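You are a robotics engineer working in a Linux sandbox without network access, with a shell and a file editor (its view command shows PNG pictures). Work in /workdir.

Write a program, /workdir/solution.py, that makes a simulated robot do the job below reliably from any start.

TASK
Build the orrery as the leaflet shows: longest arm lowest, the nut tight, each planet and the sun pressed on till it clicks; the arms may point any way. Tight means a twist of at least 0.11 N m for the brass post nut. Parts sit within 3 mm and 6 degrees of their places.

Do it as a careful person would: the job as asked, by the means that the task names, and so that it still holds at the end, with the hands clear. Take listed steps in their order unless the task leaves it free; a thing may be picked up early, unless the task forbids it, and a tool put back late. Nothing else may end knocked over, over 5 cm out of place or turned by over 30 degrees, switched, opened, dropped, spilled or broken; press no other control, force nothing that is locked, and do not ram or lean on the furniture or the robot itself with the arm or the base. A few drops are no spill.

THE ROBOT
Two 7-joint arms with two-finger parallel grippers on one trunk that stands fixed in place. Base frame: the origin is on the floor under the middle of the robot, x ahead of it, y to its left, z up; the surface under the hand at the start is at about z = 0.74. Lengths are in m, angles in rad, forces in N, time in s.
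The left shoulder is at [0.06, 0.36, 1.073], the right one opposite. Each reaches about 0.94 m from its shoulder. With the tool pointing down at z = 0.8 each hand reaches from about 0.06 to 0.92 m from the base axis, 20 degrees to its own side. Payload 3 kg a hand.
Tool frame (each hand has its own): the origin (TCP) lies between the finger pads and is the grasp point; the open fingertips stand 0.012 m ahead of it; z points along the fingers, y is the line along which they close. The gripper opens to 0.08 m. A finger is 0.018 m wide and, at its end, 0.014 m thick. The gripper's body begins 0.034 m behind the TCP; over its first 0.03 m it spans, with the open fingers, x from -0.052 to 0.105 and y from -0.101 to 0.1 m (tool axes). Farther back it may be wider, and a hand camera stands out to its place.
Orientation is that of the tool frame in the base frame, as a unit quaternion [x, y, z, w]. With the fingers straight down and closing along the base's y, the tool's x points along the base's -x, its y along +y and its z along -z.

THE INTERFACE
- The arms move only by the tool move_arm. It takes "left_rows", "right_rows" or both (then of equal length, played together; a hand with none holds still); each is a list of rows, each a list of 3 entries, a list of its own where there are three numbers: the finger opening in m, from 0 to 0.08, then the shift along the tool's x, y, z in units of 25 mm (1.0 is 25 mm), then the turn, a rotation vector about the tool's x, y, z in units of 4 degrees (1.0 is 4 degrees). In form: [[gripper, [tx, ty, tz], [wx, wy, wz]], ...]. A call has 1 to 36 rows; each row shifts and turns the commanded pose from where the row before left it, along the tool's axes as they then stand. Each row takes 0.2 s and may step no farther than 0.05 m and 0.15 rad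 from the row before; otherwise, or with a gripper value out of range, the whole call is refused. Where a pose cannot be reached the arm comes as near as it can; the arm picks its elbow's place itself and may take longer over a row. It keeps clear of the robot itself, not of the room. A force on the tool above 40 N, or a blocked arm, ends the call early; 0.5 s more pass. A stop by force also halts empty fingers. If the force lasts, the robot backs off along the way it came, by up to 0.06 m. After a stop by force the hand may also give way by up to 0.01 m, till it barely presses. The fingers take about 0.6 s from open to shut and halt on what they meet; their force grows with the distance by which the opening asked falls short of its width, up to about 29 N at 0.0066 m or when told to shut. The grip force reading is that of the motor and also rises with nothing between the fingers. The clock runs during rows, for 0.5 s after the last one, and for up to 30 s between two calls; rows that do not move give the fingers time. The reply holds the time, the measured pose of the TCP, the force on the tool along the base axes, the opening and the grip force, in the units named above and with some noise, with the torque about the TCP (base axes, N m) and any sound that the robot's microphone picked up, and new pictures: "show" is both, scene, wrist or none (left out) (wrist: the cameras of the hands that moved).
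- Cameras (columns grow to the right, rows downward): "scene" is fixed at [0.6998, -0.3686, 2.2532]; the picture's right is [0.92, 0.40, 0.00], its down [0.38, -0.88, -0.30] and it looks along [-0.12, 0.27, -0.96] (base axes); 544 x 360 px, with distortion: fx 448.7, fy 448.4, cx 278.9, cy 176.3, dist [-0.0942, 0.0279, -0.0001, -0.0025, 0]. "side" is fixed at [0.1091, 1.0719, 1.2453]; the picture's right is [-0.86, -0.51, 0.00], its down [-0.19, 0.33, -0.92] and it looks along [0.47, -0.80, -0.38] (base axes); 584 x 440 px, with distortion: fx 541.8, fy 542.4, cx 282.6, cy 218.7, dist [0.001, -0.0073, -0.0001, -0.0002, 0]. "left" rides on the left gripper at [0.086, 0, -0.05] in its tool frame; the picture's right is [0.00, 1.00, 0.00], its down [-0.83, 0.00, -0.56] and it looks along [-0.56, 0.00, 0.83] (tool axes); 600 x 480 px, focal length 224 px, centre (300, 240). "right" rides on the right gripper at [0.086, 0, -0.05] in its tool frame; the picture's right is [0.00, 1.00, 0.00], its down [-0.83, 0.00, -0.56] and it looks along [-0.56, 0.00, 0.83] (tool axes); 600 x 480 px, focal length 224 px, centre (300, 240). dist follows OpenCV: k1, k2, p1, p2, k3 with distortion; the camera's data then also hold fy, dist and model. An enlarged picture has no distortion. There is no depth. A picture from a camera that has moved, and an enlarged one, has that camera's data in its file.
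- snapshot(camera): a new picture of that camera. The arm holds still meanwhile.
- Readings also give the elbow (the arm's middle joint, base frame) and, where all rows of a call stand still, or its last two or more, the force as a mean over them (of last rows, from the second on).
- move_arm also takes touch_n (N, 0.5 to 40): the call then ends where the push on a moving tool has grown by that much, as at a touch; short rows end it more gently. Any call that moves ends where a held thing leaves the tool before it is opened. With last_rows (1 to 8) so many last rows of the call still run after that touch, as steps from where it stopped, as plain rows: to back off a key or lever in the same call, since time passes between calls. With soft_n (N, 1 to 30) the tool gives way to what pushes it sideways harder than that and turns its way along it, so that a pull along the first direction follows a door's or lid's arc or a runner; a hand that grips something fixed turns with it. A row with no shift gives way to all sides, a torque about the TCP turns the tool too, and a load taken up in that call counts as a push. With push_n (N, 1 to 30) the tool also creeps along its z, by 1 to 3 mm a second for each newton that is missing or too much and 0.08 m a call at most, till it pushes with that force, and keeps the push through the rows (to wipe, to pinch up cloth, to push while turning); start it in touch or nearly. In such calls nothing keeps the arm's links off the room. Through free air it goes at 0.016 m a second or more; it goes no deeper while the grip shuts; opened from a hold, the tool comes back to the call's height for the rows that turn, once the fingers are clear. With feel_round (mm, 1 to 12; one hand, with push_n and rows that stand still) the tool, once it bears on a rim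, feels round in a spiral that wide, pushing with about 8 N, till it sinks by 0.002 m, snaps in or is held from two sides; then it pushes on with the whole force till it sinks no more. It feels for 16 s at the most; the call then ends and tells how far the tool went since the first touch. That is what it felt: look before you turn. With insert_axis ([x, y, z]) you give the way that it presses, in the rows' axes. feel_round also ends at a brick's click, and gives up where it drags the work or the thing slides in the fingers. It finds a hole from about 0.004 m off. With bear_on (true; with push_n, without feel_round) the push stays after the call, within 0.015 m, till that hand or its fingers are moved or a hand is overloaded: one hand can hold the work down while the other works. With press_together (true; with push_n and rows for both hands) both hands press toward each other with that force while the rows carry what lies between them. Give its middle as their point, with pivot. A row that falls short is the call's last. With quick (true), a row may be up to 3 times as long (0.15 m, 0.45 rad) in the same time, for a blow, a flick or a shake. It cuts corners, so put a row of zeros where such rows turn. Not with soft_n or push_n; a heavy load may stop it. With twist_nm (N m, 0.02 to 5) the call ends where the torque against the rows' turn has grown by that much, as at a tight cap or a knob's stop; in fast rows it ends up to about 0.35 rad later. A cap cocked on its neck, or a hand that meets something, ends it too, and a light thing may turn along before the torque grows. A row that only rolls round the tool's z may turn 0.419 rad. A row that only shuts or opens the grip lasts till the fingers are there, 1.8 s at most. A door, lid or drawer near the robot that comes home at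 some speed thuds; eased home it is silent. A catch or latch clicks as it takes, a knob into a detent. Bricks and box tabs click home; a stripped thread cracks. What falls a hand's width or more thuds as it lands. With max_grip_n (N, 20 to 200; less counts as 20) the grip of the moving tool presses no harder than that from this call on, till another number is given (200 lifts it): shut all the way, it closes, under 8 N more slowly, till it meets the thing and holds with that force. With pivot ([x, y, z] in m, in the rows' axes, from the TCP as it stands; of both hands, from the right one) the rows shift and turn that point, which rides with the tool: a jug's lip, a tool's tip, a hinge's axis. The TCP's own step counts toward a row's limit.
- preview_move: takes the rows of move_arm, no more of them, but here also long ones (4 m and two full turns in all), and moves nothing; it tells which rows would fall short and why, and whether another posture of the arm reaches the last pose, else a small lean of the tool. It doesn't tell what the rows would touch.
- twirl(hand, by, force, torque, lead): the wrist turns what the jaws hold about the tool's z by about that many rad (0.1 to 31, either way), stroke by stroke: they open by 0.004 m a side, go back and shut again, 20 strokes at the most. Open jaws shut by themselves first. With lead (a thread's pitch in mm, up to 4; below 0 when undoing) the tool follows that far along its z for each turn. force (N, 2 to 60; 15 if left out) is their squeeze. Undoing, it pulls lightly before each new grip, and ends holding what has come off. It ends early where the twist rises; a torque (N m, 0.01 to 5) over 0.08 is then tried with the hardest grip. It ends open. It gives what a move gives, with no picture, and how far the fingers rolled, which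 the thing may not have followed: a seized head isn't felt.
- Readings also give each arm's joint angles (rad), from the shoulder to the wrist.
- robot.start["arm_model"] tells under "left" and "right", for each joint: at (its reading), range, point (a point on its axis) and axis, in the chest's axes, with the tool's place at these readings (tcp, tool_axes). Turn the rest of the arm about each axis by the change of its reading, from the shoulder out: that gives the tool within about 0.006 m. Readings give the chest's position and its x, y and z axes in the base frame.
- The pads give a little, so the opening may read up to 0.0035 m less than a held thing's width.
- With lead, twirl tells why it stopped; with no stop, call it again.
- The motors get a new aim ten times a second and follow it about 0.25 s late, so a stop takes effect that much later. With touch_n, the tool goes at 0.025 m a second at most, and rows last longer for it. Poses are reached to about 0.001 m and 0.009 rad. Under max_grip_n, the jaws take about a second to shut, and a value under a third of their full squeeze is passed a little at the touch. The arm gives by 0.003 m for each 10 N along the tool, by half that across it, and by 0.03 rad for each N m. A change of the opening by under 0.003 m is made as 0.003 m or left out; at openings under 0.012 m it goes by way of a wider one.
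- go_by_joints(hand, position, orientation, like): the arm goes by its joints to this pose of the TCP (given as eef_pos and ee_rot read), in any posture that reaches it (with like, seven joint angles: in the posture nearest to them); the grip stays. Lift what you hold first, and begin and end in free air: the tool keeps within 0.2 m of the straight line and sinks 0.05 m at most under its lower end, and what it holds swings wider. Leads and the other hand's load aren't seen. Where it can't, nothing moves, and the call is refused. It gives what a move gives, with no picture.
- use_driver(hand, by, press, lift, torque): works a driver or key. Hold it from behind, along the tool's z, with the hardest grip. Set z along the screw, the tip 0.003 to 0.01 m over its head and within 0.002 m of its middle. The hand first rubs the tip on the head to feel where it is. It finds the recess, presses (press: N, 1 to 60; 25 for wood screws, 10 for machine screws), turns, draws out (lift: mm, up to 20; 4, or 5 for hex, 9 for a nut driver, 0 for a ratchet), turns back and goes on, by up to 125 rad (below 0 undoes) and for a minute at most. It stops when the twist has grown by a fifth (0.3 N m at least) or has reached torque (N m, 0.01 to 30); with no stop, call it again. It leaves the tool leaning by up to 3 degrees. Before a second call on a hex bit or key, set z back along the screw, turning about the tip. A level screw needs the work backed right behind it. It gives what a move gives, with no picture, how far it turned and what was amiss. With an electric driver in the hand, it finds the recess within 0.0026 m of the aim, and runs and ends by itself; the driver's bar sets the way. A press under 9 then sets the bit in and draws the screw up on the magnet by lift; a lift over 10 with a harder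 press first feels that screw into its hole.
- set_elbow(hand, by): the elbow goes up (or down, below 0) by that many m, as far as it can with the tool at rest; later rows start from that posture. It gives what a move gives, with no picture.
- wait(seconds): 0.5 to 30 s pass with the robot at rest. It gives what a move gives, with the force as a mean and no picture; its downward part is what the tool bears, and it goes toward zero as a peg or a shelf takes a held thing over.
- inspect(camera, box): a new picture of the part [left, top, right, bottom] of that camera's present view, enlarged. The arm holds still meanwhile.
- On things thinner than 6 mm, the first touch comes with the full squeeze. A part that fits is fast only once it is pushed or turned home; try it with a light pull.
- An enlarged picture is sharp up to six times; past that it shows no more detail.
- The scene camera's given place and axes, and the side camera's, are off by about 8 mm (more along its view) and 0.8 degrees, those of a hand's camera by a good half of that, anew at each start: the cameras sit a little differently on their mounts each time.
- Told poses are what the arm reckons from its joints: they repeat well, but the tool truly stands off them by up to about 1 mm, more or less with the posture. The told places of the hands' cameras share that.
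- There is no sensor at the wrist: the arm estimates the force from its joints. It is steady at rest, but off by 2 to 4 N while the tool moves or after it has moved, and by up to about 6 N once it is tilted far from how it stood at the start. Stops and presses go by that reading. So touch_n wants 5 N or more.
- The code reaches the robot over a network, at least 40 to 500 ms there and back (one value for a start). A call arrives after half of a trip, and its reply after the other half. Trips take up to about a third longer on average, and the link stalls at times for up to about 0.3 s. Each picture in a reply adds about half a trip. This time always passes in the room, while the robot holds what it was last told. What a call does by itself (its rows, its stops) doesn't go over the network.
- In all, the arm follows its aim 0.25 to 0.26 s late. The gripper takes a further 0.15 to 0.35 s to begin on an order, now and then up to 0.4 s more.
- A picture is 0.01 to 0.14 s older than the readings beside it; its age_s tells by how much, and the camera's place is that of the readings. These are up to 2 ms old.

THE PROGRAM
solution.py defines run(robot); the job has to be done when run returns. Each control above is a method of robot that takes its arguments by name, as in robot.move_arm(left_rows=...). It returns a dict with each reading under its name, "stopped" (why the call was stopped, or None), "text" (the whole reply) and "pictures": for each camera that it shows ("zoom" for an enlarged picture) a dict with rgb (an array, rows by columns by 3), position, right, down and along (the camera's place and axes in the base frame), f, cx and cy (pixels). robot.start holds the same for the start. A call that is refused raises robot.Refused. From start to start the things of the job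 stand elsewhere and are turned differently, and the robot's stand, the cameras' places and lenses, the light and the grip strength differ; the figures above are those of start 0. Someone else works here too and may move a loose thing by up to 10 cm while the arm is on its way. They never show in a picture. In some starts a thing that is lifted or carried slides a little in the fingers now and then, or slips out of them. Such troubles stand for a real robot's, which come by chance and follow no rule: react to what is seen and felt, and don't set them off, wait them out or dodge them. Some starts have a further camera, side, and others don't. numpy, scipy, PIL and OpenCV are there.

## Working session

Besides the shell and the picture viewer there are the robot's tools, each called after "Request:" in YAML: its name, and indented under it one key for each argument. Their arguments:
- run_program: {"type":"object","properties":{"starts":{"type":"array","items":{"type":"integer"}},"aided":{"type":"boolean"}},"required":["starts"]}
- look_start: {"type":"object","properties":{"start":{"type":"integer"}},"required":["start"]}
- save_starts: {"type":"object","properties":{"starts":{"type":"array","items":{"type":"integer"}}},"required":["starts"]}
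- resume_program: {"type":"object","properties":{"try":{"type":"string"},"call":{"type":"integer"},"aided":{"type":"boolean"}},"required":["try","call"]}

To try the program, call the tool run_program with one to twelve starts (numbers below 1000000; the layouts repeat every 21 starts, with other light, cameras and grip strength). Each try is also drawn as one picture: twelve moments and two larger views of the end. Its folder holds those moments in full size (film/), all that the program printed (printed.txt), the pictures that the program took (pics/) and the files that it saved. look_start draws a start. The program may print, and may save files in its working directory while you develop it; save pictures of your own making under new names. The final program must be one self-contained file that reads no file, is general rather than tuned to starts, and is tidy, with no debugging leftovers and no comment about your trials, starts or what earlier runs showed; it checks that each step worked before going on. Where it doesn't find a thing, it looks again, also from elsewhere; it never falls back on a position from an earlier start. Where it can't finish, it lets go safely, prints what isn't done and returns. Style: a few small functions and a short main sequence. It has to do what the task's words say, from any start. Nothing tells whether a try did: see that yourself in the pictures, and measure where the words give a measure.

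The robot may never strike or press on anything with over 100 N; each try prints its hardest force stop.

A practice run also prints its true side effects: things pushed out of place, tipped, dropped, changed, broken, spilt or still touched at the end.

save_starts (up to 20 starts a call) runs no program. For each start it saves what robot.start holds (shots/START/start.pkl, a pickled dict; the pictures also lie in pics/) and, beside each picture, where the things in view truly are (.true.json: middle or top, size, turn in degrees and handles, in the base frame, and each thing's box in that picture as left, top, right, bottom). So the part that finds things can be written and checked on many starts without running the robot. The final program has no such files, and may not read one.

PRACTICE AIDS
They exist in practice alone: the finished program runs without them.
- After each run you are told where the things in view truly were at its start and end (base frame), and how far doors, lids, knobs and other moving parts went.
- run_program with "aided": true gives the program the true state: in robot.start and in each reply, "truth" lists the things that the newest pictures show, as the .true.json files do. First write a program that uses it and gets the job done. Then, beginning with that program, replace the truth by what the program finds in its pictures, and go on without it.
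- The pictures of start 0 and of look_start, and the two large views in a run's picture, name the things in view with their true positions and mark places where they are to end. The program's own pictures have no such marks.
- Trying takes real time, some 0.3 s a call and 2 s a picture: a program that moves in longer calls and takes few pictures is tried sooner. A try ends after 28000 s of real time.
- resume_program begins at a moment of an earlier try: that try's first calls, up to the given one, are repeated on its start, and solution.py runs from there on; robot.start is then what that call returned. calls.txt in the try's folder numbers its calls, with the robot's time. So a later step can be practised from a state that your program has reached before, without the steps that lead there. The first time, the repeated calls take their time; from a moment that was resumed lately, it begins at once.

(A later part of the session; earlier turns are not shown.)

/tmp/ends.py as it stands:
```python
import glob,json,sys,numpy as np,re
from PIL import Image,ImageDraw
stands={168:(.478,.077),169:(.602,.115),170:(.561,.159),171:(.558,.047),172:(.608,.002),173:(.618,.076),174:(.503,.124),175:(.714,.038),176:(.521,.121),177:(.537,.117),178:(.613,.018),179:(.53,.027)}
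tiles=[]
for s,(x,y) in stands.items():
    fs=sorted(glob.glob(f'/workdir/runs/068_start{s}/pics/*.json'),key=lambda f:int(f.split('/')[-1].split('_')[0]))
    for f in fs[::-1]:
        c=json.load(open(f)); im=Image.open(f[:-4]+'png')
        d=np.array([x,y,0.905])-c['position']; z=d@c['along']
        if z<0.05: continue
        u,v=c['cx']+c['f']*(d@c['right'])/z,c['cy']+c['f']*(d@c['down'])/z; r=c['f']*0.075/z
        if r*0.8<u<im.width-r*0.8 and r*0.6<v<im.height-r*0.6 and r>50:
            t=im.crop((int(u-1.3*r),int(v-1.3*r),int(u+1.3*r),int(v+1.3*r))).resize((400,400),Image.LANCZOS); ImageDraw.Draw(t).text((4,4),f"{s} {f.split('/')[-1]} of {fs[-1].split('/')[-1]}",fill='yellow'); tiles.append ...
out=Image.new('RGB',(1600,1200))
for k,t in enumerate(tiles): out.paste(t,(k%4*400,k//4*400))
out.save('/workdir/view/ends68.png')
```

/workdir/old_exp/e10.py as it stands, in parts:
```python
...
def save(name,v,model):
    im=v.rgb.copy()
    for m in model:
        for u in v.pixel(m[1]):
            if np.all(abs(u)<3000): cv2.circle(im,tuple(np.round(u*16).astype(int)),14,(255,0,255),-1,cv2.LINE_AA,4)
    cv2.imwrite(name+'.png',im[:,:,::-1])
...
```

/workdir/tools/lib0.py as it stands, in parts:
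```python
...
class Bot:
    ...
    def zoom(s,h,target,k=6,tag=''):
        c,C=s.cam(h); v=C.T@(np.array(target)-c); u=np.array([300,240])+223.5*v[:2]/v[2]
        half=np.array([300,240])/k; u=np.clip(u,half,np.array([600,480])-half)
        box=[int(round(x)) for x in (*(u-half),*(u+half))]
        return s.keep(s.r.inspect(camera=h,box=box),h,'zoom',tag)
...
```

```bash
cd /workdir; cmp solution.py runs/070_start191/solution.py && echo "solution.py is the one that ran"
sed -i 's/^stands=.*/stands={180:(.509,.137),181:(.623,.127),182:(.697,.085),183:(.577,.046),184:(.666,.003),185:(.588,.146),186:(.499,.148),187:(.592,.067),188:(.639,.095),189:(.478,.077),190:(.602,.115),191:(.561,.159)}/; s/068_start/070_start/; s/ends68/ends70/' /tmp/ends.py; python3 /tmp/ends.py
python3 - <<'E'
import glob
from PIL import Image,ImageDraw
n=lambda f:int(f.split('/')[-1].split('_')[0])
out=Image.new('RGB',(1500,800))
for k,s in enumerate((188,185,190)):
    for j,f in enumerate(sorted(glob.glob(f'/workdir/runs/070_start{s}/pics/*zoom.png'),key=n)[-2:]):
        t=Image.open(f).resize((500,400)); ImageDraw.Draw(t).text((4,4),str(s),fill='yellow'); out.paste(t,(500*k,400*j))
out.save('/workdir/view/sat70.png')
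E
grep -c "left the fingers" runs/070_*/printed.txt; grep -n "#" solution.py | grep -v "# ------"; grep -n "open(\|print(" solution.py
```

```text
solution.py is the one that ran
runs/070_start180/printed.txt:2
runs/070_start181/printed.txt:1
runs/070_start182/printed.txt:1
runs/070_start183/printed.txt:2
runs/070_start184/printed.txt:0
runs/070_start185/printed.txt:0
runs/070_start186/printed.txt:0
runs/070_start187/printed.txt:1
runs/070_start188/printed.txt:0
runs/070_start189/printed.txt:0
runs/070_start190/printed.txt:0
runs/070_start191/printed.txt:0
27:# how far the tool is to lean from a part's own axis, so that the hand's camera sees it go on
30:# the arm's colour, length and height, the ball's colours and radius, and the way the arm is to point
41:# logarithms of red over green, of blue over green and of the lightness, against the table's; the lightness's spread
1192:        print(f"Trying again: {trouble}.")
2202:        print("The orrery is built.")
2204:        print(f"Stopped: {trouble}. Not done: {', '.join(name for name in ORDER if not world.parts[name].fitted)}.")
```

View /workdir/view/ends70.png

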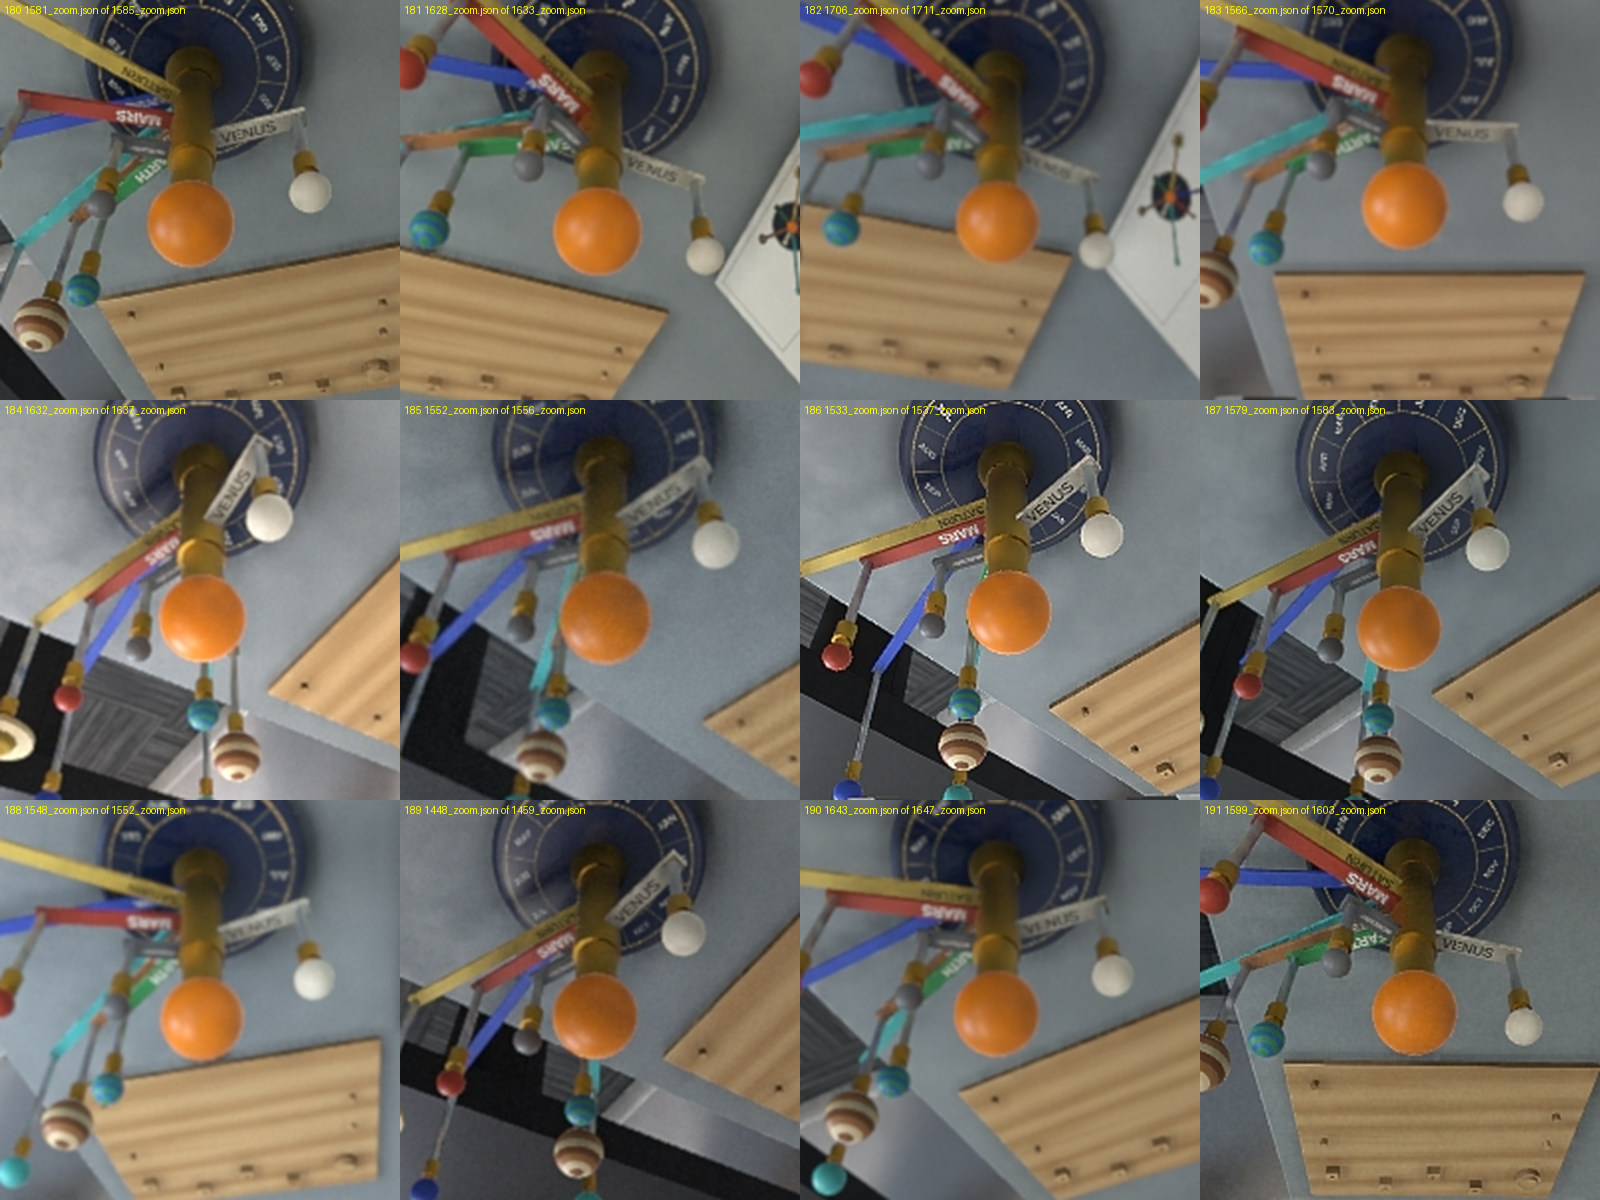

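View /workdir/view/sat70.png

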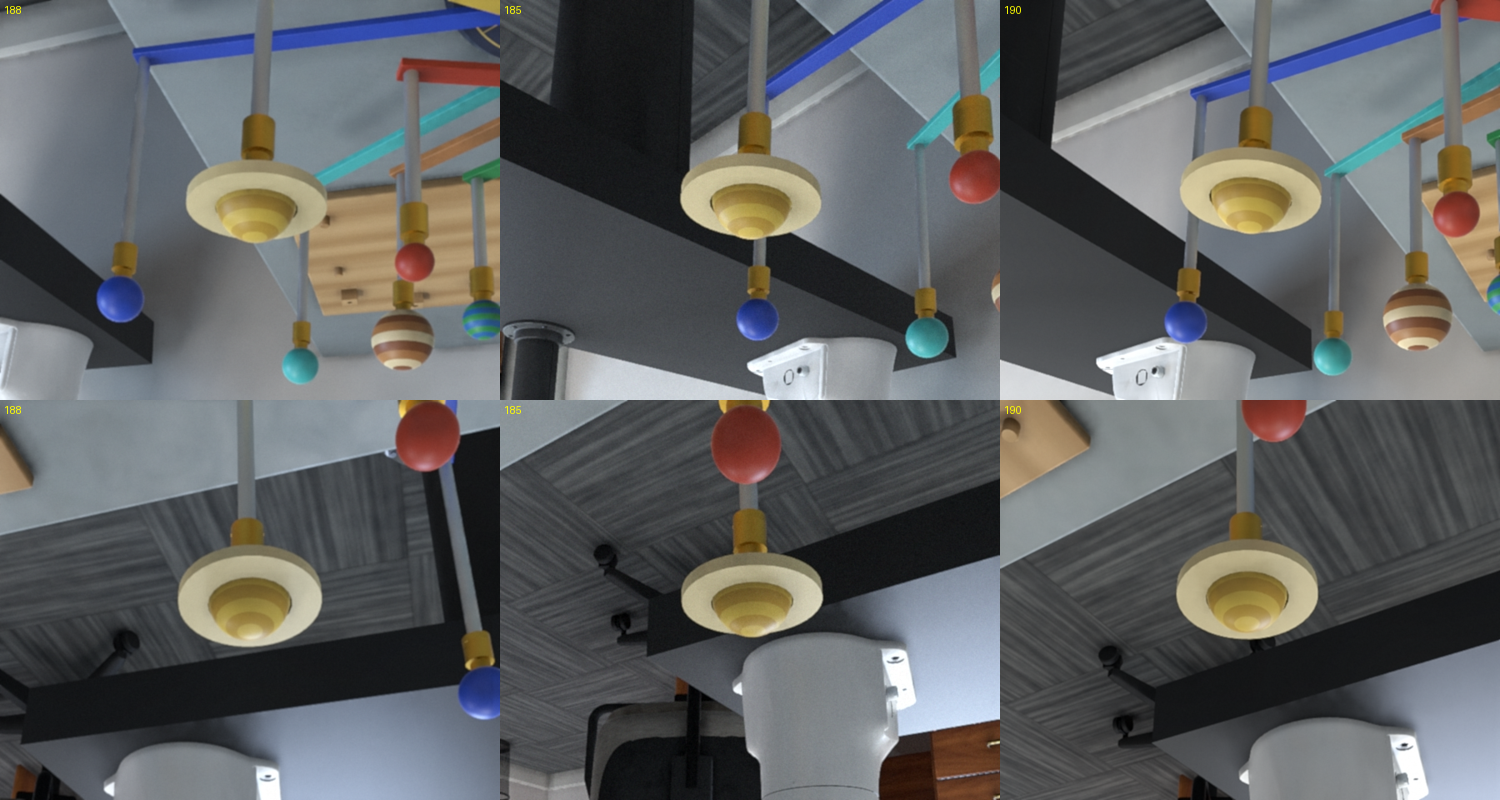

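```bash
cd /workdir && cmp solution.py old_src/070/solution_tidy.py && echo identical && python3 -m py_compile solution.py && echo compiles && wc -l solution.py && grep -nE "open\(|pickle|imread|imwrite|np\.load|truth|print\(" solution.py
```

```text
identical
compiles
2205 solution.py
1192:        print(f"Trying again: {trouble}.")
2202:        print("The orrery is built.")
2204:        print(f"Stopped: {trouble}. Not done: {', '.join(name for name in ORDER if not world.parts[name].fitted)}.")
```

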